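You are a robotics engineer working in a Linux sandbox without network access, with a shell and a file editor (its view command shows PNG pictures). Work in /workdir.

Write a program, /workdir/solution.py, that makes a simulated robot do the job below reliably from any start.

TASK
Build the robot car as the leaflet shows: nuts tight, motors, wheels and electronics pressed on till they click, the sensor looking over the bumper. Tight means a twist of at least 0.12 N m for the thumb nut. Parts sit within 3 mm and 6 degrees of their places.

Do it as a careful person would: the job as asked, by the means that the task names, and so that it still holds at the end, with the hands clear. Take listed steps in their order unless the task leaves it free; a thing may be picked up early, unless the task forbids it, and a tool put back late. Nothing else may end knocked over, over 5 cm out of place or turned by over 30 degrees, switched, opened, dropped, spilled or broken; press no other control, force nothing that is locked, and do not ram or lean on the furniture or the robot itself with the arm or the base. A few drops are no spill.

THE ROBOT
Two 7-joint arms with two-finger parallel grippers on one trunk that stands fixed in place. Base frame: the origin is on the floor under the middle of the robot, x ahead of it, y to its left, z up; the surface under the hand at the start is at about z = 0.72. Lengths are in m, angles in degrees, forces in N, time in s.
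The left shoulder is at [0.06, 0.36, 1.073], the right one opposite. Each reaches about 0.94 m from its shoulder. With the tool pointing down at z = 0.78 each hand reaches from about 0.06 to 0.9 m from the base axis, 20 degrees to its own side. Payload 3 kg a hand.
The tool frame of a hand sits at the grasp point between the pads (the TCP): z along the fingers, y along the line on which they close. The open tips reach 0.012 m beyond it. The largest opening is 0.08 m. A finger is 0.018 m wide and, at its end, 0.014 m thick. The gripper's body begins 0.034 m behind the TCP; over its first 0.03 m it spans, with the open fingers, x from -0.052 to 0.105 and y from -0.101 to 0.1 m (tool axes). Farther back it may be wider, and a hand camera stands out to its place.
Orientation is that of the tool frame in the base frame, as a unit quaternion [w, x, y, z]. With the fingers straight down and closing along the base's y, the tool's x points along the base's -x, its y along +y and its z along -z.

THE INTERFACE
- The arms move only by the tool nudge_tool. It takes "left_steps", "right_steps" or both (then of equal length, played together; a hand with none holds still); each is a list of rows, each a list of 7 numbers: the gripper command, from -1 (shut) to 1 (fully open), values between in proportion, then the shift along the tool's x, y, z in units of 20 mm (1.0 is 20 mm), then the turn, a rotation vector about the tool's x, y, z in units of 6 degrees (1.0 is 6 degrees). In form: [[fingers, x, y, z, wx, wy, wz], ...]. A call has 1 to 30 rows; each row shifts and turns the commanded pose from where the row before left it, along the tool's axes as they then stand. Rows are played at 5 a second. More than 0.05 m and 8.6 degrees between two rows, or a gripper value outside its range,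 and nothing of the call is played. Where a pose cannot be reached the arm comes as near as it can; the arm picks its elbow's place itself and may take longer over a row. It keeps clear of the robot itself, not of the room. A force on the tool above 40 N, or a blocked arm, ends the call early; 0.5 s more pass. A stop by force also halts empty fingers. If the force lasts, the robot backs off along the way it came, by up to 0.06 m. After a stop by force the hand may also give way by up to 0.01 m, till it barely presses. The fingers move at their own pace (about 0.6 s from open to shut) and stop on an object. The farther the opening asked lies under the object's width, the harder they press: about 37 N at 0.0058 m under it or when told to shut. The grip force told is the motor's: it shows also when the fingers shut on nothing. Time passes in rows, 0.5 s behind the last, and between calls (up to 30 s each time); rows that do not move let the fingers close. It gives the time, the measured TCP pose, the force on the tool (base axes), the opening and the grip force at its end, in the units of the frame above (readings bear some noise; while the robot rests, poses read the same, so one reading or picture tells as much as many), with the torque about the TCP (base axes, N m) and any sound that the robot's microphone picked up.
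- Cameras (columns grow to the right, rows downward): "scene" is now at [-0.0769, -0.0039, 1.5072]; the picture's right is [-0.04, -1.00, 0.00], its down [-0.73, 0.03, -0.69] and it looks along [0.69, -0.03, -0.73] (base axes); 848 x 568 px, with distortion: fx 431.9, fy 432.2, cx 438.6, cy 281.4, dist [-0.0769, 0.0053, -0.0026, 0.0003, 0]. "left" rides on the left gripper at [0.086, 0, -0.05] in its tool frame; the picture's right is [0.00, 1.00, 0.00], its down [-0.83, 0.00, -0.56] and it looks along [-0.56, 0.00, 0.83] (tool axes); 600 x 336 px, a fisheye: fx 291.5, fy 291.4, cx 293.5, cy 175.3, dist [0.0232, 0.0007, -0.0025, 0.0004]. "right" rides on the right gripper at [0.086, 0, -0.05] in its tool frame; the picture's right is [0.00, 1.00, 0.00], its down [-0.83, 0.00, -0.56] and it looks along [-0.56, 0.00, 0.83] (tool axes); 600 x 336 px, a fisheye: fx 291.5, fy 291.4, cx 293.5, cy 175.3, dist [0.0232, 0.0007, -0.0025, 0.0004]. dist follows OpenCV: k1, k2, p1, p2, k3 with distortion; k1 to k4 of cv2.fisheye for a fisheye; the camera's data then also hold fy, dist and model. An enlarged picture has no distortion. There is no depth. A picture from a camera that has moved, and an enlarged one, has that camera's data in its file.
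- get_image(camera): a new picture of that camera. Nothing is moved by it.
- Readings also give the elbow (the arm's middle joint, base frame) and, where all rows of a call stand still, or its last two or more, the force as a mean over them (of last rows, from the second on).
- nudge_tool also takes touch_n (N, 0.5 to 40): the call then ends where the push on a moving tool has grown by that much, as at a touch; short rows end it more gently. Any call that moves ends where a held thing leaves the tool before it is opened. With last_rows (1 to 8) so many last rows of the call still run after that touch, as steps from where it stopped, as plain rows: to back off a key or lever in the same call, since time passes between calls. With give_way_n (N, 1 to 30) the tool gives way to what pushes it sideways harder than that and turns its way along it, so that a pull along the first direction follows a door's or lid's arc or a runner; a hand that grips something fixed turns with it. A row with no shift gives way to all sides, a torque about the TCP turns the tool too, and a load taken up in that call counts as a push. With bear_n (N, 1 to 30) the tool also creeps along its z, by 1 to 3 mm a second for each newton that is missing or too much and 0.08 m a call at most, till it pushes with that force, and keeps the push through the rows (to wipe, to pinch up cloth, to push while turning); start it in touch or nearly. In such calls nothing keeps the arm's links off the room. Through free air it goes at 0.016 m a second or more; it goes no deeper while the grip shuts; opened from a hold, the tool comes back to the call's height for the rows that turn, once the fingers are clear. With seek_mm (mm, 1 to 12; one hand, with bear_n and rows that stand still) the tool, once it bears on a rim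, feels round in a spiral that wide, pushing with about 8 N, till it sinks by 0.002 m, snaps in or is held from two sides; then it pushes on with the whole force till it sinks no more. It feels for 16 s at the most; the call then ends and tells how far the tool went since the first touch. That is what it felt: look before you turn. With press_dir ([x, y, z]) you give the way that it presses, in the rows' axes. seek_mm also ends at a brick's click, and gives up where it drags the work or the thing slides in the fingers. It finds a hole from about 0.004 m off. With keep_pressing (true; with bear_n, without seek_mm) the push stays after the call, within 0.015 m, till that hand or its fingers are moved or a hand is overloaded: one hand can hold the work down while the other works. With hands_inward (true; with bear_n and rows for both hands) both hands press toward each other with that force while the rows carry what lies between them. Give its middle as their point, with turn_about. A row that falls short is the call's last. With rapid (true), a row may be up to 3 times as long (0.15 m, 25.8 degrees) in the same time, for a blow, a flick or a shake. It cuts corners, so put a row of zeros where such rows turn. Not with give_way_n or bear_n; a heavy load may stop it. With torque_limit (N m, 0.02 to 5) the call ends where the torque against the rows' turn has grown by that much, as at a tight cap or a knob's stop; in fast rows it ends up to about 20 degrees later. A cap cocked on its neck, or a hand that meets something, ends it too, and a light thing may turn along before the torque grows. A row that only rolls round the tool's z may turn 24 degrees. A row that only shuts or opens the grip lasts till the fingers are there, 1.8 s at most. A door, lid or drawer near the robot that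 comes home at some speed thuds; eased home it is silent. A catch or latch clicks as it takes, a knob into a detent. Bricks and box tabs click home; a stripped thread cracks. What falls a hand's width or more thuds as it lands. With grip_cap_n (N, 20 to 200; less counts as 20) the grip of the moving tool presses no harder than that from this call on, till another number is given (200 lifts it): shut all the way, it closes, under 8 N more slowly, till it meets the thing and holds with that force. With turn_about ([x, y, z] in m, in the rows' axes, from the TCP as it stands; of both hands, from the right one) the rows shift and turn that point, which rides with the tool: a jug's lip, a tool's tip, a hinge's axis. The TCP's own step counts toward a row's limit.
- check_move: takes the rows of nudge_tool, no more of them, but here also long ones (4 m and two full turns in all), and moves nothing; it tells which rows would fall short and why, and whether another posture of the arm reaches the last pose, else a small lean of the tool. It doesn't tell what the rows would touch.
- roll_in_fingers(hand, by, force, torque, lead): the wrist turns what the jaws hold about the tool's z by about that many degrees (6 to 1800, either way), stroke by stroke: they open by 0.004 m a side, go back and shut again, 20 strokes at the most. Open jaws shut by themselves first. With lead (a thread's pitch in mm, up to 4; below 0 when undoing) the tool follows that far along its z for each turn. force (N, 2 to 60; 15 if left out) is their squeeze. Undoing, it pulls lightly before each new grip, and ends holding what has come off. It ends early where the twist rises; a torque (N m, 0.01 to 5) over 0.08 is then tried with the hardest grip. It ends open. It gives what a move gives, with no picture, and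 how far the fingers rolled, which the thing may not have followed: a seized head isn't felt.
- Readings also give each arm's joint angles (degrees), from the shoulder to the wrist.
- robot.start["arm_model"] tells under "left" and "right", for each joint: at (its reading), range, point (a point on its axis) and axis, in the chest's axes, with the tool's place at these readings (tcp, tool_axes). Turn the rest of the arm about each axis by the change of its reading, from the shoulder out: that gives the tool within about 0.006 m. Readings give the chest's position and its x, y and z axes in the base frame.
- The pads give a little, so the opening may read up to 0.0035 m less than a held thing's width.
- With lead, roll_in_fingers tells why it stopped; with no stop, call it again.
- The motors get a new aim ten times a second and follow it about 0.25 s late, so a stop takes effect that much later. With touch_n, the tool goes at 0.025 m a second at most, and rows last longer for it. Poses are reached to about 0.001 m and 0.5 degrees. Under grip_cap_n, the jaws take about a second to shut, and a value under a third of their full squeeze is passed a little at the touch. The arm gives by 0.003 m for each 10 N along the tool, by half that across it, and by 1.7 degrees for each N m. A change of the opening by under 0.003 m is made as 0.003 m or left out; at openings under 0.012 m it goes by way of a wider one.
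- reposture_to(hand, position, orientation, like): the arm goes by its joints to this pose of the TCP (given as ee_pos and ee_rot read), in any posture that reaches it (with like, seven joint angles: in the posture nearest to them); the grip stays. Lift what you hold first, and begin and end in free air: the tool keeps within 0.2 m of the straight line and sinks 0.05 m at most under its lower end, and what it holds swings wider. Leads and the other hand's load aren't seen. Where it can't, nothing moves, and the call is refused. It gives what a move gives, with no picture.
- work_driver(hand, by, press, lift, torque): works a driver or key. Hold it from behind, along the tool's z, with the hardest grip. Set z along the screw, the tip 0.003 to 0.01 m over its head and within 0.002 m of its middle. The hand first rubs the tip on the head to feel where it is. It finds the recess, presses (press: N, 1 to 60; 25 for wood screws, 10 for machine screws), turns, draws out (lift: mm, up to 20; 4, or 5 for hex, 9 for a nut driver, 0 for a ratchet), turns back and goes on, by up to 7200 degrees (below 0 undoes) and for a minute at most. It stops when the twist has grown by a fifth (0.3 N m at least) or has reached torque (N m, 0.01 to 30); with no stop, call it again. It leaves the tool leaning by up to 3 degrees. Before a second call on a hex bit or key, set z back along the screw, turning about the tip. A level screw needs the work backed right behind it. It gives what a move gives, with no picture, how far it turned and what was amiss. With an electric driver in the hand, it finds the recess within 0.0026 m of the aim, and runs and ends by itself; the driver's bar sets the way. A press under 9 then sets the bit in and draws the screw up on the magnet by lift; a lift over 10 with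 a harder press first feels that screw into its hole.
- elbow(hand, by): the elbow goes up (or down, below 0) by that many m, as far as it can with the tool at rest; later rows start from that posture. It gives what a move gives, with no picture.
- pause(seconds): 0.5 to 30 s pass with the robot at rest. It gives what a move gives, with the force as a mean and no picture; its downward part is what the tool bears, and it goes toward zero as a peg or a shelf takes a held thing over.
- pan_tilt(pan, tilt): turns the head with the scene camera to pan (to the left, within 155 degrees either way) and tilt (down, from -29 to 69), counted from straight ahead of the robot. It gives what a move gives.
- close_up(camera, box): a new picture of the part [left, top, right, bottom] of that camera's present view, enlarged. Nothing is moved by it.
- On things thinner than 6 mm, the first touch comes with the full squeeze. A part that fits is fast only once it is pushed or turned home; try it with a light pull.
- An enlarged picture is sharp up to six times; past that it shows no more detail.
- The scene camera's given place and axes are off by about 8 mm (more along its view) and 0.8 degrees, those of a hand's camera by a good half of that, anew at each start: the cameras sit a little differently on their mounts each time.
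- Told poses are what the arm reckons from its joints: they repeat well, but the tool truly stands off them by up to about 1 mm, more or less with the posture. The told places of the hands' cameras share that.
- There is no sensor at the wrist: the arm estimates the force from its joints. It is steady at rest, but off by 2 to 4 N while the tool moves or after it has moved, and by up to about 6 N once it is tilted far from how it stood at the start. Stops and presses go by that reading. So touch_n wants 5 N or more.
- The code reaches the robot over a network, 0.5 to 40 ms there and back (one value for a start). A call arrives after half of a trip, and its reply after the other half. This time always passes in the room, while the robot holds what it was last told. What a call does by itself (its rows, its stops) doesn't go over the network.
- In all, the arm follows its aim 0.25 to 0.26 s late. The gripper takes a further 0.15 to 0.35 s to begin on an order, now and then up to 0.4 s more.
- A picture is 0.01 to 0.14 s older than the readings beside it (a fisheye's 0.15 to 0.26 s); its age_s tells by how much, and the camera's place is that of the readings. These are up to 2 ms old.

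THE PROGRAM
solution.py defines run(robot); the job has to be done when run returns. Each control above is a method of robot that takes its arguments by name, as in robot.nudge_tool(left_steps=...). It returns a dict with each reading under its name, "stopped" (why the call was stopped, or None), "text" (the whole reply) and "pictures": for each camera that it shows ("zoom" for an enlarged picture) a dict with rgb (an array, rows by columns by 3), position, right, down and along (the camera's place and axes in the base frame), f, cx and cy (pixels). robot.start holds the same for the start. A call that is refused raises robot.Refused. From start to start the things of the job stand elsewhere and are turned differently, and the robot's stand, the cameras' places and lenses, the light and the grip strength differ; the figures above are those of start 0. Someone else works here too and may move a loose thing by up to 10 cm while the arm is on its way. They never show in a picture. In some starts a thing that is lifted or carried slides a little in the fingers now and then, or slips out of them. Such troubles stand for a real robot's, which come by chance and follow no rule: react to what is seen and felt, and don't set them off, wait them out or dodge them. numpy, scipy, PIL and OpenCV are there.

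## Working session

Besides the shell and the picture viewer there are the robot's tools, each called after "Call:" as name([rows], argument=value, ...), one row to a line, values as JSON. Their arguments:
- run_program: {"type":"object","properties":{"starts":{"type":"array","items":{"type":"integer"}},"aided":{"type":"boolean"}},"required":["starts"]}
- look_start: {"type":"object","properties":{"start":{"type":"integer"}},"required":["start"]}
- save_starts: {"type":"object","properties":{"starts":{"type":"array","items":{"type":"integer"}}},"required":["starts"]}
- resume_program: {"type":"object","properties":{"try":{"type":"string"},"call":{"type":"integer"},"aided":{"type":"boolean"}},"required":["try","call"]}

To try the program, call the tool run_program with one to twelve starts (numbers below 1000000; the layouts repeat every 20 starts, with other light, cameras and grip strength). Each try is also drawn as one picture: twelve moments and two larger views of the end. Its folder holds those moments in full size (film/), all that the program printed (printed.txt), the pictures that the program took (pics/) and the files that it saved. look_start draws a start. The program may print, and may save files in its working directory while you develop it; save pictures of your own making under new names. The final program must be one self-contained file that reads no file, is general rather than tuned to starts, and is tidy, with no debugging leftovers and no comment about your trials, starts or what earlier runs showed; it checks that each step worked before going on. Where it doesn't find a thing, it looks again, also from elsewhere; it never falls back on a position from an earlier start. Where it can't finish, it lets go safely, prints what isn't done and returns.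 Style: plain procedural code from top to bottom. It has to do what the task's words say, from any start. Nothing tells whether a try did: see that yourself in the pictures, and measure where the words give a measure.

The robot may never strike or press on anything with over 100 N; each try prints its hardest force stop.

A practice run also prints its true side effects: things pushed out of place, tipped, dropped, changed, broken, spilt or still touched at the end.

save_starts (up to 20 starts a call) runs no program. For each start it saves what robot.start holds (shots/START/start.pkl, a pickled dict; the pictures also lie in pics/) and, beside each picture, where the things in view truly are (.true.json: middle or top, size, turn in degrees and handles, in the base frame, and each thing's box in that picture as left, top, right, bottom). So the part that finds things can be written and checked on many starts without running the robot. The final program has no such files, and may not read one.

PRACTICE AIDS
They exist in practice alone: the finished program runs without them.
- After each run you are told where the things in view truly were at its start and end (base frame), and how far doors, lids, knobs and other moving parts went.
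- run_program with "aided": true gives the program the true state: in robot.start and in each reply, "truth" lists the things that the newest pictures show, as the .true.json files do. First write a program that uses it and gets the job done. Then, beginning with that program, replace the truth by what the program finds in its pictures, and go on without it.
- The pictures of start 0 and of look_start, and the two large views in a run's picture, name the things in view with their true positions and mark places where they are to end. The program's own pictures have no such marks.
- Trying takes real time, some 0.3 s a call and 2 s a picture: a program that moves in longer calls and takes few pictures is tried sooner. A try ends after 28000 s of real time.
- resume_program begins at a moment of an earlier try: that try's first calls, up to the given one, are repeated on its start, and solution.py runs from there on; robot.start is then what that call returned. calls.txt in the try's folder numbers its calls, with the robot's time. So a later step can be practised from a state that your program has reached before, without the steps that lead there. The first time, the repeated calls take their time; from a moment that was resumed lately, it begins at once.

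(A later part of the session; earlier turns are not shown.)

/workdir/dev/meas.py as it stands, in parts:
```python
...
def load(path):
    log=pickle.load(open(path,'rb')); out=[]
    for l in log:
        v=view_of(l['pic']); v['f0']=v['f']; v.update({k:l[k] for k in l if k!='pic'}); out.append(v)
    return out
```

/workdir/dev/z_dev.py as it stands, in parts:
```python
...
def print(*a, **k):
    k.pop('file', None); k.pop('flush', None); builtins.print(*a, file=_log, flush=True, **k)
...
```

```bash
cd /workdir; cat src/e_plan.py src/f_handle.py src/g_run.py; cat dev/z_dev.py
```

```text
# ---------------------------------------------------------------- choosing a grip

def gap(shape, pose, other, where):
    """Roughly how far apart two shapes are, up to 8 mm; below 0 where they overlap."""
    least = 8.0
    if norm(apply(pose, shape["middle"]) - apply(where, other["middle"])) < shape["radius"] + other["radius"] + least:
        for first, second, relative in ((shape, other, inv(where) @ pose), (other, shape, inv(pose) @ where)):
            points = apply(relative, first["points"])
            for planes, corners in zip(second["solids"], second["corners"]):
                near = points[((points > corners.min(0) - least) & (points < corners.max(0) + least)).all(1)]
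                least = (near @ planes[:, :3].T + planes[:, 3]).max(1).min(initial=least)
    return least


def room(tool, width, apart=()):
    """The least gap between the hand and the mat, the leaflet behind it and the things."""
    gaps = []
    for shape, pose in fingers(tool, width) + [(SHAPES["palm"], tool)]:
        x, _, z = apply(inv(now["car"]) @ pose, shape["points"]).T
        over_table = z + PLATE_OVER_MAT + MAT_OVER_TABLE
        gaps += [z.min() + PLATE_OVER_MAT, (LEAFLET_FOOT + 0.42 * over_table - x).min()]
        gaps += [gap(shape, pose, SHAPES[thing["kind"]], pose_of(thing)) for thing in now["things"]
                 if not any(thing is other for other in apart)]
    return min(gaps)


def grip_pose(kind, facing, tilt):
    """The tool's pose in the part's axes. It leans about the line on which the fingers close."""
    x, y, tip = PARTS[kind]["pads"]
    height = tip + 12 * np.cos(np.radians(tilt)) + 8.75 * abs(np.sin(np.radians(tilt)))
    return frame((x, y, height), UP * facing) @ DOWN @ about("y", tilt)


def strain(hand, tool):
    if not reachable(hand, tool):
        return np.inf
    across = (now["shoulder"][hand][1] - tool[1, 3]) * SIDE[hand]
    return 0.25 * max(stretch(hand, tool) - 660, 0) + 0.03 * abs(twist(hand, tool)[0]) + 0.01 * across


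def plan(thing, seat):
    """The hand, its grip in the part's axes, the width there and the seat (turned at will for a round part) that are
    easiest to reach and leave room for the fingers at both ends."""
    kind, pose, options, rooms = thing["kind"], pose_of(thing), [], {}
    widths = PARTS[kind]["widths"]
    for hand, tilt in itertools.product(HANDS, (0, 10, -10, 20, -20, 30, -30)):
        grips = {facing: grip_pose(kind, facing, tilt) for facing in widths}
        ends = [{facing: strain(hand, where @ grip) for facing, grip in grips.items()} for where in (pose, seat)]
        options += [(ends[0][here] + ends[1][there] + abs(tilt), hand, tilt, here, there)
                    for here in widths for there in (widths if PARTS[kind]["period"] == 1 else [here])]
    for _, hand, tilt, here, there in sorted(option for option in options if option[0] < np.inf):
        for key, where, spare in (((0, here, tilt), pose, 10), ((1, there, tilt), seat, 5)):
            if key not in rooms:
                rooms[key] = room(where @ grip_pose(kind, *key[1:]), widths[here] + spare, [thing])
        if min(rooms[0, here, tilt], rooms[1, there, tilt]) > 0.8:
            return hand, grip_pose(kind, here, tilt), widths[here], seat @ about("z", there - here)
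    raise Trouble(f"no hand can bring the {kind} to its place")


# ---------------------------------------------------------------- measuring with a hand's camera

def measure(hand, thing, grip, within=200):
    """Looks at the thing from two places over the tool's pose 'grip' (in the thing's axes) and gives its pose. Only
    what lies within that distance of the tool is pictured."""
    shape, pose = SHAPES[thing["kind"]], pose_of(thing)
    spread = (5, 5, 1.5, 0.3, 0.3, 0.01 if PARTS[thing["kind"]]["period"] == 1 else 4)
    focus = shape["points"][norm(shape["points"][:, :2] - grip[:2, 3], axis=1) < within]
    places = [pose @ grip @ frame((x, y, -100)) for x, y in ((-45, 0), (0, 60), (0, -60), (0, 0))]
    places = [lifted(place, max(now["car"][2, 3] + CLEARANCE - place[2, 3], 0)) for place in places]
    travel(hand, next((place for place in places if reachable(hand, place)), lifted(pose @ grip, 100)))
    first = look(hand, apply(pose, focus), [thing], 15)
    match, seen = locate(first, shape, [stepped(pose, (0, 0, 0, 0, 0, a)) for a in (-4, 0, 4)], spread,
                         4 if thing.get("fast") else 12, 2)
    if match < 0.25:
        raise Trouble(f"the {thing['kind']} is not where it was")
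    cross(hand, lifted(seen @ grip, 42))
    second = look(hand, apply(seen, focus), [thing])
    seen = fit([first, second], shape, placed(seen, np.r_[seen[:2, 3], pose[2, 3]]), spread, start=seen)
    seen = fit([first, second], shape, placed(seen, np.r_[seen[:2, 3], pose[2, 3]]), spread, 1, seen)
    if agreement(second, shape, seen) < 0.25:
        raise Trouble(f"the {thing['kind']} is not where it was")
    return seen


def measure_held(hand, thing):
    """Corrects where the thing sits in the fingers."""
    shape, pose = SHAPES[thing["kind"]], pose_of(thing)
    view = look(hand, apply(pose, shape["points"]), [thing])
    view["eye"] = inv(now["tool"][hand]) @ view["eye"]
    view["blockers"] = [(*finger, 0.8) for finger in fingers(np.eye(4), now["width"][hand])]
    held = fit([view], shape, thing["pose"], (0.5, 0.5, 0.3, 0.5, 1, 0.5), 1.5)
    guesses = [stepped(thing["pose"], (0, 0, z, 0, lean, 0)) for z in range(-3, 10, 2) for lean in range(-12, 13, 3)]
    match, slid = locate(view, shape, guesses, (2, 0.5, 2, 0.5, 3, 0.5), 6, 4)
    thing["pose"] = slid if match > agreement(view, shape, held) + 0.06 else held
    DEV['slid'] = step_between(held, slid), match
    return agreement(view, shape, thing["pose"])


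# ---------------------------------------------------------------- taking a part and putting it on

def take(hand, thing, grip, width):
    now["opening"][hand] = min(width + 10, 80)
    thing["pose"] = measure(hand, thing, grip)
    goal = thing["pose"] @ grip
    if move(hand, goal, pace=10, touch_n=9)["stopped"] or not settle(hand, goal):
        raise Trouble(f"the fingers met something beside the {thing['kind']}")
    set_opening(hand, width - 8)
    if abs(now["width"][hand] - width + 1) > 3:
        raise Trouble(f"the fingers did not close on the {thing['kind']}")
    off = step_between(inv(grip), inv(now["tool"][hand]) @ thing["pose"])
    thing.update(on=hand, pose=stepped(inv(grip), off * (1, 0, 1, 0, 1, 0)))
    move(hand, lifted(now["tool"][hand], 25), pace=10, rest=0)
    move(hand, lifted(now["tool"][hand], 50))
    measure_held(hand, thing)


def way_in(kind, seat):
    return -seat[:3, 1 if kind == "wheel" else 2]


def short_of(hand, thing, seat):
    """How far the held thing still has to go to its seat."""
    return (seat[:3, 3] - pose_of(thing)[:3, 3]) @ way_in(thing["kind"], seat)


def press(hand, way, force, rows=8, **options):
    direction = [float(v) for v in now["tool"][hand][:3, :3].T @ way]
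    return play(hand, [row(hand)] * rows, bear_n=force, press_dir=direction, **options)


def steady(hand):
    """Takes the car by the wheel on that hand's side, leaning away from the other hand, so that it cannot tip."""
    wheel = max((thing for thing in now["things"] if thing["kind"] == "wheel" and thing.get("fast")),
                key=lambda thing: SIDE[hand] * pose_of(thing)[1, 3])
    grips = [pose_of(wheel) @ grip_pose("wheel", -90, tilt) for tilt in (-30, -20, -10)]
    goal = next((grip for grip in grips if reachable(hand, grip) and room(grip, 76, [wheel]) > 0.8), None)
    if goal is None:
        raise Trouble(f"the {hand} hand cannot hold the car")
    now["opening"][hand] = 76
    cross(hand, lifted(goal, 45))
    if move(hand, goal, pace=10, touch_n=9)["stopped"] or not settle(hand, goal):
        raise Trouble(f"the {hand} hand met something beside the wheel")
    set_opening(hand, 58)


def insert(hand, thing, seat):
    kind = thing["kind"]
    way, lead = way_in(kind, seat), PARTS[kind]["lead"]
    ready = frame(-way * (lead + 3)) @ seat
    cross(hand, lifted(ready, 12) @ inv(thing["pose"]))
    helper = HANDS[hand == "left"]
    if kind == "bumper":
        steady(helper)
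    measure_held(hand, thing)
    move(hand, ready @ inv(thing["pose"]), pace=6)
    settle(hand, ready @ inv(thing["pose"]))
    move(hand, frame(way * (lead + 5)) @ now["tool"][hand], pace=2, touch_n=8)
    if kind not in ("spacer", "deck", "nut"):
        now["heard"] = ""
        for force in (14, 18, 22, 26, 30):
            press(hand, way, force)
            if now["heard"]:
                break
    press(hand, way, 5)
    if kind == "bumper":
        set_opening(helper, 76)
        move(helper, lifted(now["tool"][helper], 45), pace=10)
        park(helper)


def let_go(hand, thing, host, seat, width):
    set_opening(hand, width + 5)
    thing.update(on=host, pose=seat, fast=True)
    move(hand, lifted(now["tool"][hand], 42), pace=10)


def mount(kind, host_kind, seat):
    host = next(thing for thing in now["things"] if thing["kind"] == host_kind)
    loose = [thing for thing in now["things"] if thing["kind"] == kind and not thing.get("fast")]
    if not loose:
        raise Trouble(f"no {kind} was found")
    thing = min(loose, key=lambda thing: norm((pose_of(thing) - pose_of(host) @ seat)[:3, 3]))
    hand, grip, width, goal = plan(thing, pose_of(host) @ seat)
    seat = inv(pose_of(host)) @ goal
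    goal = measure(hand, host, seat @ grip, 70) @ seat
    take(hand, thing, grip, width)
    insert(hand, thing, goal)
    let_go(hand, thing, host, seat, width)
    measure(hand, thing, grip)


# ---------------------------------------------------------------- the job

def begin(robot):
    start, cameras = robot.start, HANDS + ("scene",)
    now.update(robot=robot, tool={}, width={}, force={}, opening={hand: 80.0 for hand in HANDS}, things=[],
               mount={camera: np.eye(4) for camera in cameras}, wide=dict(start["pictures"]), heard="",
               head=start["head pan, tilt"],
               car=frame((600, 0, 720 + MAT_OVER_TABLE + PLATE_OVER_MAT)))
    remember(start)
    now["lens"] = {hand: inv(now["tool"][hand]) @ camera_pose(now["wide"][hand]) for hand in HANDS}
    now["shoulder"] = {hand: 1000 * np.add(start["chest position"], start["arm_model"][hand]["point"][0])
                       for hand in HANDS}


def do_step(kind, host_kind, seat):
    for _ in range(3):
        try:
            return mount(kind, host_kind, seat)
        except Trouble as trouble:
            print(f"{trouble}; looking again")
            if any(thing["on"] in HANDS for thing in now["things"]):
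                raise
            find_parts()
    raise Trouble(f"the {kind} is not on the car")


def run(robot):
    begin(robot)
    calibrate()
    find_parts()
    for step in STEPS:
        do_step(*step)


# ======================================================== development hooks (not in the final program)
import os, pickle, time, traceback
np.set_printoptions(precision=2, suppress=True, linewidth=220)
DEV = dict(calls=0, views=[], step='cal', n=0)
def v6(M): return np.r_[M[:3, 3], turn_of(M)]
def name_of(shape): return next((k for k, s in SHAPES.items() if s is shape), 'pads')
def short(t):
    for a, b in (("the force on the tool changed by as much as was asked; the commanded pose now lies on the row's line, as far along as the tool got", 'touch'), (' (right hand)', ''), (' (left hand)', '')): t = t.replace(a, b)
    return t
import builtins
_log = open('log.txt', 'w') if os.path.basename(os.getcwd()) != 'workdir' else None
def print(*a, **k):
    k.pop('file', None); k.pop('flush', None); builtins.print(*a, file=_log, flush=True, **k)
def call(control, **a):
    r = remember(getattr(now['robot'], control)(**a)); DEV['calls'] += 1; DEV['t'] = r.get('t', DEV.get('t'))
    opts = {k: v for k, v in a.items() if not k.endswith('_steps') and k not in ('press_dir', 'camera', 'box', 'hand')}
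    extra = [l for l in r['text'].split('\n') if not l.startswith(('t:', 'left_', 'right_', 'chest', 'head pan', 'left joints', 'right joints')) and l.strip()] if control not in ('close_up', 'get_image') else []
    h = a.get('hand') or next((k[:-6] for k in a if k.endswith('_steps')), None)
    if h and (extra or r['stopped'] or (opts and VERBOSE) or VERBOSE > 1):
        held = next((t for t in now['things'] if t['on'] == h), None) if 'things' in now else None
        rel = step_between(DEV['goal'], pose_of(held)) if held is not None and 'goal' in DEV else v6(inv(now['car']) @ now['tool'][h])[:3]
        print(f"   #{DEV['calls']} {control[:5]} {opts} {rel} F{now['force'][h].round(1)} M{r[h + '_moment']} w{now['width'][h]:.1f} g{r[h + '_grasp_force']}", short(' | '.join(extra))[:CUT], flush=True)
    return r
_snap = snap
def snap(camera, points, margin=8):
    v = _snap(camera, points, margin); v['tag'] = f"{DEV['calls']:04d}_{camera[0]}"; v['camera'] = camera; v['fits'] = {}
    if camera in HANDS: v['tool'] = now['tool'][camera].copy(); v['width'] = now['width'][camera]
    DEV['views'].append(v); return v
_fit = fit
def fit(views, shape, *a, **k):
    p = _fit(views, shape, *a, **k)
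    for v in views: v.get('fits', {})[name_of(shape)] = (shape, p, v['eye'].copy())
    return p
def flush():
    os.makedirs('ov', exist_ok=True); keep = []
    for v in DEV['views']:
        im = (255 * (v['rgb'] / 255.) ** (1 / 1.2)).astype(np.uint8)
        items = [(s, p) for s, p, e in v['fits'].values()]
        if v['camera'] == 'scene' and len(items) > 1: items = [(SHAPES[t['kind']], pose_of(t)) for t in now['things']]; v['blockers'] = []
        for s, p in items:
            for x, y in visible_edges(v, s, p, 5)[1]: cv2.circle(im, (int(x * 8), int(y * 8)), 6, (0, 255, 0), -1, cv2.LINE_AA, 3)
        cv2.imwrite(f"ov/{v['tag']}_{DEV['step']}.jpg", im[..., ::-1], [1, 92])
        keep.append({**{k: v.get(k) for k in ('tag', 'camera', 'told', 'eye', 'f', 'centre', 'rgb', 'tool', 'width')}, 'fits': {k: f[1] for k, f in v['fits'].items()}, 'blockers': [(name_of(s), p, g) for s, p, g in v['blockers']]})
    if KEEP and keep: pickle.dump(keep, open(f"ov/views_{DEV['step']}_{keep[0]['tag'][:4]}.pkl", 'wb'))
    DEV['views'] = []
def checkpoint(tag):
    flush(); pickle.dump(dict(now={k: v for k, v in now.items() if k != 'robot'}, calls=DEV['calls']), open(f'state_{tag}.pkl', 'wb'))
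    print(f"== state {tag} at call {DEV['calls']} t={DEV.get('t')}", flush=True)
def traced(name, after):
    f = globals()[name]
    def g(*a, **k):
        r = f(*a, **k); after(r, *a, **k); return r
    globals()[name] = g
def agr(n): return [round(float(agreement(v, *list(v['fits'].values())[-1][:2])), 2) for v in DEV['views'][-n:] if v['fits']]
traced('plan', lambda r, t, s: print('  plan', t['kind'], r[0], 'grip', v6(r[1] @ DOWN), 'seat yaw %.0f' % turn_of(r[3])[2], 'stretch %.0f %.0f' % (stretch(r[0], pose_of(t) @ r[1]), stretch(r[0], r[3] @ r[1]))))
_measure = measure
def measure(hand, thing, *a, **k):
    before = pose_of(thing)
    try: r = _measure(hand, thing, *a, **k)
    except Trouble: print('  measure FAILED', thing['kind'], agr(2)); raise
    print('  measure', thing['kind'], step_between(before, r), agr(2)); return r
_measure_held = measure_held
def measure_held(hand, thing, *a, **k):
    before = thing['pose']; r = _measure_held(hand, thing, *a, **k)
    DEV['views'][-1]['fits'][thing['kind']] = (SHAPES[thing['kind']], thing['pose'], None); print('  held', thing['kind'], step_between(before, thing['pose']), agr(1), 'w%.1f' % now['width'][hand], 'loose', DEV['slid'][0][[0, 2, 4]], '%.2f' % DEV['slid'][1]); return r
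_insert = insert
def insert(hand, thing, seat, *a, **k):
    DEV['goal'] = seat
    try: return _insert(hand, thing, seat, *a, **k)
    finally: DEV.pop('goal')
traced('calibrate', lambda r: print('  car', v6(now['car']), *[f"\n  {c} mount {v6(now['mount'][c])}" for c in now['mount']]))
traced('find_parts', lambda r: print('  parts', '; '.join(f"{t['kind']} {v6(inv(now['car']) @ pose_of(t))[[0, 1, 5]].round().astype(int)}" for t in now['things'] if not t.get('fast'))))
def restore(robot, path):
    S = pickle.load(open(path, 'rb')); now.update(S['now'], robot=robot); DEV['calls'] = S['calls']; remember(robot.start)
def run(robot):
    try:
        if RESUME: restore(robot, RESUME)
        else:
            begin(robot); calibrate(); find_parts()
        for k in range(FIRST, LAST):
            checkpoint(k); DEV['step'] = k; do_step(*STEPS[k])
        checkpoint(LAST)
        if EXTRA: EXTRA()
    except Exception: print(traceback.format_exc()[-900:]); builtins.print('EXCEPTION at step', DEV['step'])
    flush()
RESUME, FIRST, LAST, VERBOSE, KEEP, EXTRA, CUT = None, 0, 19, 1, True, None, 400
```

```bash
cd /workdir; ls runs; ls runs/017_start8; cat dev/l.sh; cat dev/tv.py; tail -5 runs/017_start8/calls.txt; dev/l.sh 230 | tail -90
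```

```text
002_start1
003_start8
004_start8
005_start8
006_start8
007_start8
008_start12
008_start16
008_start26
008_start35
008_start38
008_start4
008_start7
008_start9
009_start22
009_start39
009_start44
009_start46
009_start48
009_start57
010_start8
011_start8
012_start8
013_start8
014_start8
015_start8
016_start8
017_start8
calls.txt
film
film.png
log.txt
ov
pics
printed.txt
solution.py
state_10.pkl
state_11.pkl
state_4.pkl
state_5.pkl
state_6.pkl
state_7.pkl
state_8.pkl
state_9.pkl
#!/bin/bash
cd /workdir; grep -v "'touch_n': 9.*g0" ${2:-$(ls -d runs/* | tail -1)}/log.txt | sed 's/ M\[[^]]*\]//; s/  */ /g; s/\[ /[/g; s/ \]/]/g; s/nudge //' | cut -c1-${1:-150}
import os; os.environ['OMP_NUM_THREADS']='1'; os.environ['OPENBLAS_NUM_THREADS']='1'
import glob,pickle,time,sys,re
for f in sorted(glob.glob('/workdir/src/[a-y]_*.py')): exec(compile(open(f).read(),f,'exec'))
np.set_printoptions(precision=2,suppress=True,linewidth=200)
def v6(M): return np.r_[M[:3,3],turn_of(M)]
def draw(v,items,gain=1.2,gap=4):
    im=(255*(v['rgb']/255.)**(1/gain)).astype(np.uint8)
    for k,(sh,p) in enumerate(items):
        for x,y in visible_edges(v,SHAPES[sh] if isinstance(sh,str) else sh,p,gap)[1]:
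            cv2.circle(im,(int(round(x*8)),int(round(y*8))),6,((0,255,0),(255,0,255),(255,255,0),(0,255,255))[k%4],-1,cv2.LINE_AA,3)
    return im
def save(ims,path,cols=3,scale=1):
    ims=[cv2.resize(i,None,fx=scale,fy=scale,interpolation=cv2.INTER_AREA) for i in ims]
    H=max(i.shape[0] for i in ims);W=max(i.shape[1] for i in ims)
    o=np.zeros((H*((len(ims)+cols-1)//cols),W*min(cols,len(ims)),3),np.uint8)
    for k,i in enumerate(ims): o[(k//cols)*H:(k//cols)*H+i.shape[0],(k%cols)*W:(k%cols)*W+i.shape[1]]=i
    cv2.imwrite(path,o[...,::-1])
KIT=[('wheel',(611,208,773),0),('wheel',(611,-328,773),180),('red motor',(612,125,740),0),('blue motor',(612,-245,740),0),('battery',(522,195,740),0),('servo',(448.4,225,740),0),('sensor',(444.7,172,740),90),('bumper',(377,165,740),0),
 ('spacer',(522,115,740),0),('spacer',(492,70,740),0),('spacer',(462,115,740),0),('spacer',(432,70,740),0),('nut',(385,18,740),0),('nut',(385,-34,740),0),('nut',(385,-86,740),0),('nut',(385,-138,740),0),('deck',(445,-328,740),0),('board',(502,-230,747.4),0),('shield',(402,-230,740),0)]
def kit(C): return [(k,frame(np.array(p)-(531,-60,768)+C,(0,0,a))) for k,p,a in KIT]
def sil(v,sh,p):
    m=np.zeros(v['rgb'].shape[:2],np.uint8)
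    for c in sh['corners']: cv2.fillConvexPoly(m,cv2.convexHull(np.round(project(v,apply(p,c))).astype(np.int32)),1)
    return m>0
def load_views(pattern):
    out=[]
    for f in sorted(glob.glob(pattern)):
        for l in pickle.load(open(f,'rb')):
            v=view_of(dict(rgb=l['rgb'],f=l['f'],cx=l['centre'][0],cy=l['centre'][1]),l['told'],np.eye(4))
            v.update(eye=l['eye'],tag=l['tag'],tool=l['tool'],width=l['width'],fits=l['fits'],camera=l['camera'],file=f,blockers=[(SHAPES[k],p,g) for k,p,g in l['blockers']]); out.append(v)
    return out
def tune(make,params,groups,spread=(3,3,3,2,2,2),steps=(.4,.2,.1)):
    """groups: list of [views,pose]; coordinate descent on edge residuals"""
    def cost(p):
        sh=make(**p); c=0
        for g in groups:
            pose=fit(g[0],sh,g[1],spread,.6,g[1])
            for v in g[0]:
                _,px,n=visible_edges(v,sh,pose); ps=pixel_size(v,sh,pose); o,s=nearest_edges(v['image'],px,n,max(1/ps,2))
                c-=np.mean(s/(s+8)*np.exp(-.5*(o*ps/.25)**2))
        return c/sum(len(g[0]) for g in groups)
    best=cost(params); print(round(best,3))
    for st in steps:
        for k in params:
            for d in (st,-st):
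                while True:
                    q=dict(params,**{k:params[k]+d}); c=cost(q)
                    if c>=best-1e-4: break
                    best,params=c,q
        for g in groups: g[1]=fit(g[0],make(**params),g[1],spread,1,g[1])
        print(round(best,3),{k:round(x,2) for k,x in params.items()},flush=True)
    return params
338 578.1 s nudge_tool
339 579.8 s nudge_tool
340 579.8 s close_up
341 582.0 s nudge_tool
342 582.0 s close_up
== state 4 at call 152 t=None
 plan bumper left grip [0. 0. 14.5 -0. -0. -90.] seat yaw 0 stretch 305 487
 measure chassis [0.39 0.16 0.38 0.31 0.03 0.33] [0.73, 0.64]
 measure bumper [0.02 -0.24 0.53 0.3 -0.2 -0.16] [0.8, 0.74]
 held bumper [-0.43 0.07 0.52 0.3 -0.53 -0.06] [0.72] w12.3 loose [-0.3 0.23 -0.17] 0.72
 held bumper [-0.27 -0.15 0.03 0.13 -0.04 0.13] [0.6] w12.3 loose [-0.06 0.04 -0.05] 0.60
 #174 {'touch_n': 8} [0.25 -1. -0.6 -0.42 0.07 -0.13] F[-0.7 -0.3 5.6] w12.3 g22.2 
 #175 {'bear_n': 14} [0.37 -1.08 -0.8 -0.34 -0.01 -0.13] F[-3.1 1.9 13.] w12.3 g21.5 
 #176 {'bear_n': 18} [0.5 -1.2 -0.9 -0.42 -0.09 -0.13] F[-4.5 3.4 17.6] w12.3 g21.9 
 #177 {'bear_n': 22} [0.49 -1.35 -1. -0.26 -0.09 -0.13] F[-5.5 4.5 21.4] w12.3 g22.4 
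 #178 {'bear_n': 26} [0.39 -1.75 -1. -0.26 -0.09 -0.13] F[-6.8 5.8 26.] w12.3 g21.6 
 #179 {'bear_n': 30} [0.44 -1.85 -1.4 -0.26 -0.25 -0.13] F[-7.6 6.2 29.4] w12.3 g22.2 
 #180 {'bear_n': 5} [0.23 -0.53 -0.8 -0.18 0.15 -0.13] F[-1.4 -0.1 6.8] w12.3 g21.7 
 measure bumper [0.79 -0.15 0.11 0.17 -0.05 0.22] [0.81, 0.76]
== state 5 at call 189 t=339.4
 plan battery left grip [0. 0. 19. -0. -0. -90.] seat yaw 0 stretch 416 525
 measure chassis [1.64 0.19 0.27 0.18 -0.1 0.06] [0.57, 0.43]
 measure battery [0.72 -0.02 -0.22 -0.18 0.07 0.21] [0.75, 0.73]
 held battery [0.18 0.14 0.16 0.05 -0.03 -0.09] [0.67] w36.3 loose [-0.04 0.03 -0.01] 0.67
 held battery [0.25 -0.04 -0.15 0.2 0.13 0.09] [0.7] w36.3 loose [0.08 -0.06 0.03] 0.71
 #206 {'touch_n': 8} [-0.31 0.17 -0.27 -0.17 -0.05 0.31] F[-0.2 1.1 3.7] w36.3 g24.2 
 #207 {'bear_n': 14} [0.16 -0.25 -0.37 -0.25 0.03 0.31] F[-2.3 2. 12.2] w36.3 g24.2 
 #208 {'bear_n': 18} [0.66 -0.35 -0.17 -0.25 0.03 0.06] F[-3.8 3. 17.1] w36.3 g24.4 
 #209 {'bear_n': 22} [0.69 -0.43 -0.17 -0.17 -0.05 0.23] F[-3.2 3.8 20.8] w36.3 g24.3 
 #210 {'bear_n': 26} [0.79 -0.58 -0.27 -0.33 -0.05 0.23] F[-4.2 5.2 25.] w36.3 g24.3 
 #211 {'bear_n': 30} [0.84 -0.68 -0.37 -0.33 -0.22 0.31] F[-5.6 6.7 29.1] w36.3 g24.0 
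 #212 {'bear_n': 5} [0.59 0.02 -0.37 -0.33 -0.05 0.31] F[0.1 0.2 6.4] w36.3 g24.2 
 measure battery [2.06 -0.44 -0.21 -0.24 0.18 0.19] [0.81, 0.77]
== state 6 at call 218 t=384.6
 plan spacer left grip [0. 0. 24. -0. -0. -75.] seat yaw 0 stretch 444 596
 measure chassis [0.84 0.08 0.19 -0.12 0. 0.15] [0.64, 0.57]
 measure spacer [0.19 0.12 0.63 -0.13 0.01 -4.] [0.67, 0.72]
 held spacer [-0.74 0.02 -0.16 0.25 -0.65 -0.] [0.43] w11.8 loose [-0.51 0.58 1.57] 0.45
 held spacer [-0.22 0.11 -0.03 -0.02 0.08 -0.] [0.56] w11.8 loose [-0.41 0.5 1.4] 0.56
 #235 {'touch_n': 8} [0.48 -0.33 -0.17 0.07 -0.03 0.09] F[-1.7 -0.8 4.8] w11.8 g19.0 
 #236 {'bear_n': 5} [0.48 -0.23 -0.17 0.07 -0.03 0.09] F[-1.4 -1.1 5.1] w11.8 g19.3 
 measure spacer [0.87 2.14 4. -0.16 -0.18 4.] [0.65, 0.42]
== state 7 at call 242 t=420.4
 plan spacer left grip [0. 0. 24. -0. -0. -75.] seat yaw -15 stretch 447 619
 measure chassis [0.83 0.18 0.58 0.01 0.2 0.18] [0.7, 0.61]
 measure spacer [0.16 -0.26 0.29 -0.04 0.08 -4.] [0.67, 0.73]
 held spacer [-0.67 0.2 -0.57 -0.24 -0.84 -0.01] [0.49] w11.8 loose [-0.34 0.46 1.66] 0.50
 held spacer [-0.15 -0.24 0.22 0.02 1.36 0.] [0.58] w11.8 loose [-0.2 0.2 0.28] 0.56
 #259 {'touch_n': 8} [0.5 -0.46 -0.47 0.04 -0.18 -0.22] F[-0.8 -0.7 3.9] w11.8 g21.5 
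 #260 {'bear_n': 5} [0.46 -0.53 -0.57 0.12 -0.09 -0.22] F[-1. -0.4 5.1] w11.8 g22.4 
 measure spacer [1.19 0.82 1.03 -0.31 -0.1 4.] [0.67, 0.56]
== state 8 at call 266 t=457.0
 plan spacer left grip [0. 0. 24. -0. -0. -90.] seat yaw 75 stretch 397 487
 measure chassis [3.79 0.16 0.25 0.61 0.32 0.27] [0.51, 0.4]
 measure spacer [0.14 -0.18 0.59 -0.22 0.01 4.] [0.63, 0.7]
 held spacer [-0.5 0.23 0.49 -0.31 0.48 -0.02] [0.51] w11.8 loose [-0.52 0.48 0.58] 0.52
 held spacer [-4.94 -0.35 5.4 -0.08 6.37 -0.05] [0.45] w11.8 loose [-4.73 5.17 6.08] 0.45
 #284 {'touch_n': 8} [0.26 -0.61 31.23 0.13 0.09 0.03] F[-0.5 -0.5 0.3] w11.8 g22.1 stopped in row 7: touch
 #285 {'bear_n': 5} [0.66 -0.94 31.07 -0.12 -0.11 0.02] F[-1.5 0.3 4.9] w11.8 g22.3 
 measure spacer [0.42 -0.54 0.05 0.06 0.02 0.] [0.71, 0.38]
== state 9 at call 291 t=494.2
 plan spacer left grip [0. 0. 24. -0. -0. -75.] seat yaw -90 stretch 396 514
 measure chassis [0.54 -0.01 -0.16 -0.03 -0.05 0.38] [0.69, 0.72]
 measure spacer [-0.01 -0.21 1.45 -0.4 0.19 -4.] [0.65, 0.71]
 held spacer [-0.48 0.01 0.6 -0.17 0.65 0.] [0.61] w11.8 loose [0.17 1.4 15.89] 0.64
 held spacer [-0.19 0.25 0.31 0.07 0.27 -0.01] [0.73] w11.8 loose [-0.31 0.27 0.21] 0.74
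 #309 {'touch_n': 8} [-0.18 -0.56 -0.06 -0.08 0. -0.02] F[-1.2 -0.3 5.5] w11.8 g22.0 
 #310 {'bear_n': 5} [-0.18 -0.56 -0.06 -0.08 0. -0.02] F[-1. -0.5 4.9] w11.8 g21.8 
 measure spacer [0.99 -0.82 0.59 -0.09 -0.39 0.] [0.66, 0.44]
== state 10 at call 316 t=537.0
 plan deck right grip [0. 0. 13.2 0. -0. 0.] seat yaw 0 stretch 319 479
 measure chassis [-0.39 -0.38 0.25 0.02 -0.41 0.43] [0.59, 0.39]
 measure deck [0.38 -0.22 0.44 -0.07 0.01 0.11] [0.68, 0.66]
 held deck [0.59 -0.08 -0.34 -0.38 -0.12 0.13] [0.6] w55.5 loose [1.38 -0.16 0.05] 0.37
 held deck [0.07 -0. -0.02 -0.14 0.05 -0.06] [0.62] w55.5 loose [-0. -0.02 -0.01] 0.62
 #335 {'touch_n': 8} [0.85 0.51 0.46 0.16 0.2 0.25] F[-1.6 -1.5 8.5] w55.5 g26.4 
 #336 {'bear_n': 5} [0.78 0.41 0.56 0.16 0.08 0.14] F[-0.6 0.1 5.] w55.5 g26.4 
 measure deck [-4.16 -0.06 0.79 0.05 0.02 0.53] [0.47, 0.39]
== state 11 at call 342 t=582.0
```

```bash
cd /workdir; ls shots/8 shots/8/pics; python -c "
import json
d=json.load(open('shots/8/pics/000_scene.true.json'))
print(json.dumps(d)[:3500])"
```

```text
shots/8:
pics
start.pkl

shots/8/pics:
000_left.json
000_left.png
000_left.true.json
000_right.json
000_right.png
000_right.true.json
000_scene.json
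000_scene.png
000_scene.true.json
{"time_s": 0.0, "things": [{"name": "battery pack", "centre": [0.522, 0.195, 0.749], "size": [0.068, 0.037, 0.019], "yaw": -90.0, "tilt": 0, "foot_top_z": [0.74, 0.759], "box": [317, 266, 354, 283]}, {"name": "bumper bar", "centre": [0.377, 0.165, 0.747], "size": [0.092, 0.013, 0.014], "yaw": -90.0, "tilt": 0, "foot_top_z": [0.74, 0.754], "box": [317, 333, 369, 344]}, {"name": "upper deck", "centre": [0.445, -0.328, 0.749], "size": [0.056, 0.168, 0.018], "yaw": -90.0, "tilt": 0, "foot_top_z": [0.74, 0.757], "box": [583, 271, 631, 344]}, {"name": "deck spacer", "centre": [0.522, 0.115, 0.753], "size": [0.012, 0.012, 0.026], "yaw": -90.0, "tilt": 0, "foot_top_z": [0.74, 0.766], "box": [371, 266, 380, 280]}, {"name": "deck spacer", "centre": [0.492, 0.07, 0.753], "size": [0.012, 0.012, 0.026], "yaw": -90.0, "tilt": 0, "foot_top_z": [0.74, 0.766], "box": [394, 279, 401, 292]}, {"name": "deck spacer", "centre": [0.462, 0.115, 0.753], "size": [0.012, 0.012, 0.026], "yaw": -90.0, "tilt": 0, "foot_top_z": [0.74, 0.766], "box": [370, 292, 378, 305]}, {"name": "deck spacer", "centre": [0.432, 0.07, 0.753], "size": [0.012, 0.012, 0.026], "yaw": -90.0, "tilt": 0, "foot_top_z": [0.74, 0.766], "box": [393, 304, 400, 318]}, {"name": "red banded motor", "centre": [0.612, 0.125, 0.751], "size": [0.019, 0.061, 0.022], "yaw": -90.0, "tilt": 0, "foot_top_z": [0.74, 0.762], "box": [368, 226, 379, 254]}, {"name": "car wheel", "centre": [0.611, 0.208, 0.773], "size": [0.066, 0.066, 0.026], "yaw": -180.0, "tilt": 90, "foot_top_z": [0.739, 0.806], "box": [323, 217, 341, 250]}, {"name": "blue banded motor", "centre": [0.612, -0.245, 0.751], "size": [0.019, 0.061, 0.022], "yaw": -90.0, "tilt": 0, "foot_top_z": [0.74, 0.762], "box": [545, 225, 558, 252]}, {"name":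 "car wheel", "centre": [0.611, -0.328, 0.773], "size": [0.066, 0.066, 0.026], "yaw": 0.0, "tilt": 90, "foot_top_z": [0.739, 0.806], "box": [581, 215, 603, 247]}, {"name": "thumb nut", "centre": [0.385, 0.018, 0.745], "size": [0.018, 0.018, 0.011], "yaw": -90.0, "tilt": 0, "foot_top_z": [0.74, 0.751], "box": [420, 329, 430, 339]}, {"name": "thumb nut", "centre": [0.385, -0.034, 0.745], "size": [0.018, 0.018, 0.011], "yaw": -90.0, "tilt": 0, "foot_top_z": [0.74, 0.751], "box": [449, 328, 458, 339]}, {"name": "thumb nut", "centre": [0.385, -0.086, 0.745], "size": [0.018, 0.018, 0.011], "yaw": -90.0, "tilt": 0, "foot_top_z": [0.74, 0.751], "box": [477, 328, 487, 339]}, {"name": "thumb nut", "centre": [0.385, -0.138, 0.745], "size": [0.018, 0.018, 0.011], "yaw": -90.0, "tilt": 0, "foot_top_z": [0.74, 0.751], "box": [506, 328, 516, 338]}, {"name": "control board", "centre": [0.502, -0.23, 0.752], "size": [0.048, 0.06, 0.01], "yaw": -90.0, "tilt": 0, "foot_top_z": [0.747, 0.757], "box": [537, 267, 566, 293]}]}
```

View /workdir/runs/017_start8/film.png

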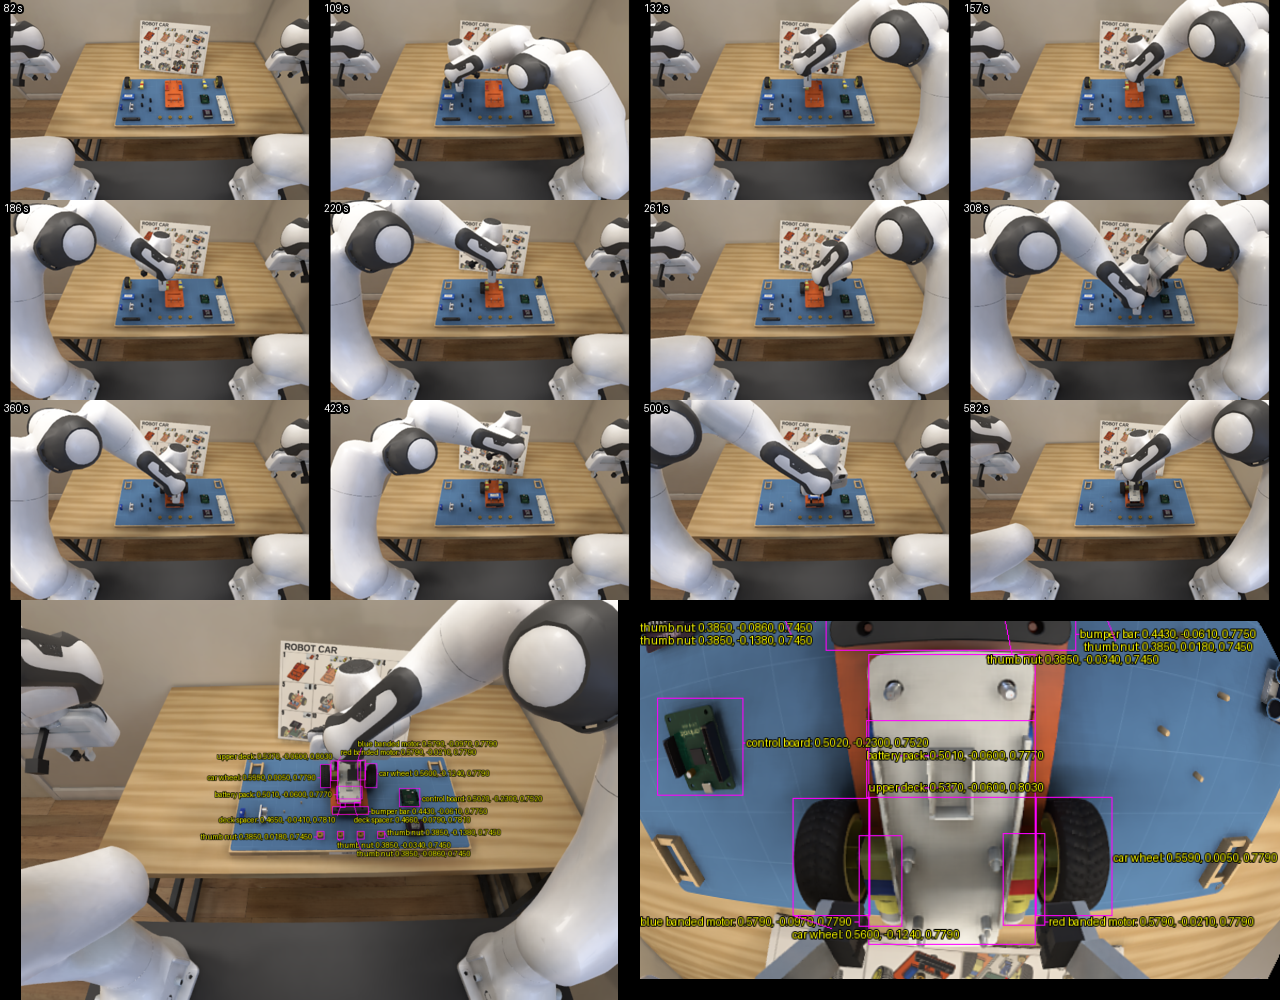

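```bash
cd /workdir; ls runs/017_start8/ov | tr '\n' ' '; ls pics | head -50; cat dev/sheet.py
```

```text
0155_l_4.jpg 0157_l_4.jpg 0159_l_4.jpg 0161_l_4.jpg 0166_l_4.jpg 0172_l_4.jpg 0187_l_4.jpg 0189_l_4.jpg 0191_l_5.jpg 0193_l_5.jpg 0195_l_5.jpg 0197_l_5.jpg 0202_l_5.jpg 0204_l_5.jpg 0216_l_5.jpg 0218_l_5.jpg 0220_l_6.jpg 0222_l_6.jpg 0224_l_6.jpg 0226_l_6.jpg 0231_l_6.jpg 0233_l_6.jpg 0240_l_6.jpg 0242_l_6.jpg 0244_l_7.jpg 0246_l_7.jpg 0248_l_7.jpg 0250_l_7.jpg 0255_l_7.jpg 0257_l_7.jpg 0264_l_7.jpg 0266_l_7.jpg 0268_l_8.jpg 0270_l_8.jpg 0272_l_8.jpg 0274_l_8.jpg 0279_l_8.jpg 0281_l_8.jpg 0289_l_8.jpg 0291_l_8.jpg 0293_l_9.jpg 0295_l_9.jpg 0297_l_9.jpg 0299_l_9.jpg 0304_l_9.jpg 0306_l_9.jpg 0314_l_9.jpg 0316_l_9.jpg 0319_r_10.jpg 0321_r_10.jpg 0323_r_10.jpg 0325_r_10.jpg 0330_r_10.jpg 0332_r_10.jpg 0340_r_10.jpg 0342_r_10.jpg views_10_0319.pkl views_4_0155.pkl views_5_0191.pkl views_6_0220.pkl views_7_0244.pkl views_8_0268.pkl views_9_0293.pkl import sys
from PIL import Image, ImageDraw
def sheet(files,out,cols=3,size=None):
    ims=[Image.open(f).convert('RGB') for f in files]
    if size: ims=[im.resize((size,int(im.height*size/im.width)),Image.LANCZOS) for im in ims]
    W=max(i.width for i in ims);H=max(i.height for i in ims)
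    o=Image.new('RGB',(W*cols,H*((len(ims)+cols-1)//cols)))
    for i,im in enumerate(ims):
        o.paste(im,((i%cols)*W,(i//cols)*H))
        ImageDraw.Draw(o).text(((i%cols)*W+3,(i//cols)*H+3),'/'.join(files[i].split('/')[-3::2]) if files[i].count('/')>1 else files[i],fill=(255,255,0))
    o.save(out)
if __name__=='__main__':
    sheet(sys.argv[4:],sys.argv[1],int(sys.argv[2]),int(sys.argv[3]) or None)
```

```bash
cd /workdir; python dev/sheet.py /tmp/s.png 3 520 runs/017_start8/ov/{0340_r_10,0342_r_10,0268_l_8,0270_l_8,0279_l_8,0281_l_8}.jpg; python -c "
from PIL import Image
for f in ['0340_r_10','0342_r_10','0268_l_8','0281_l_8']: print(Image.open('/workdir/runs/017_start8/ov/'+f+'.jpg').size)"
```

```text
(600, 600)
(600, 600)
(600, 600)
(600, 600)
```

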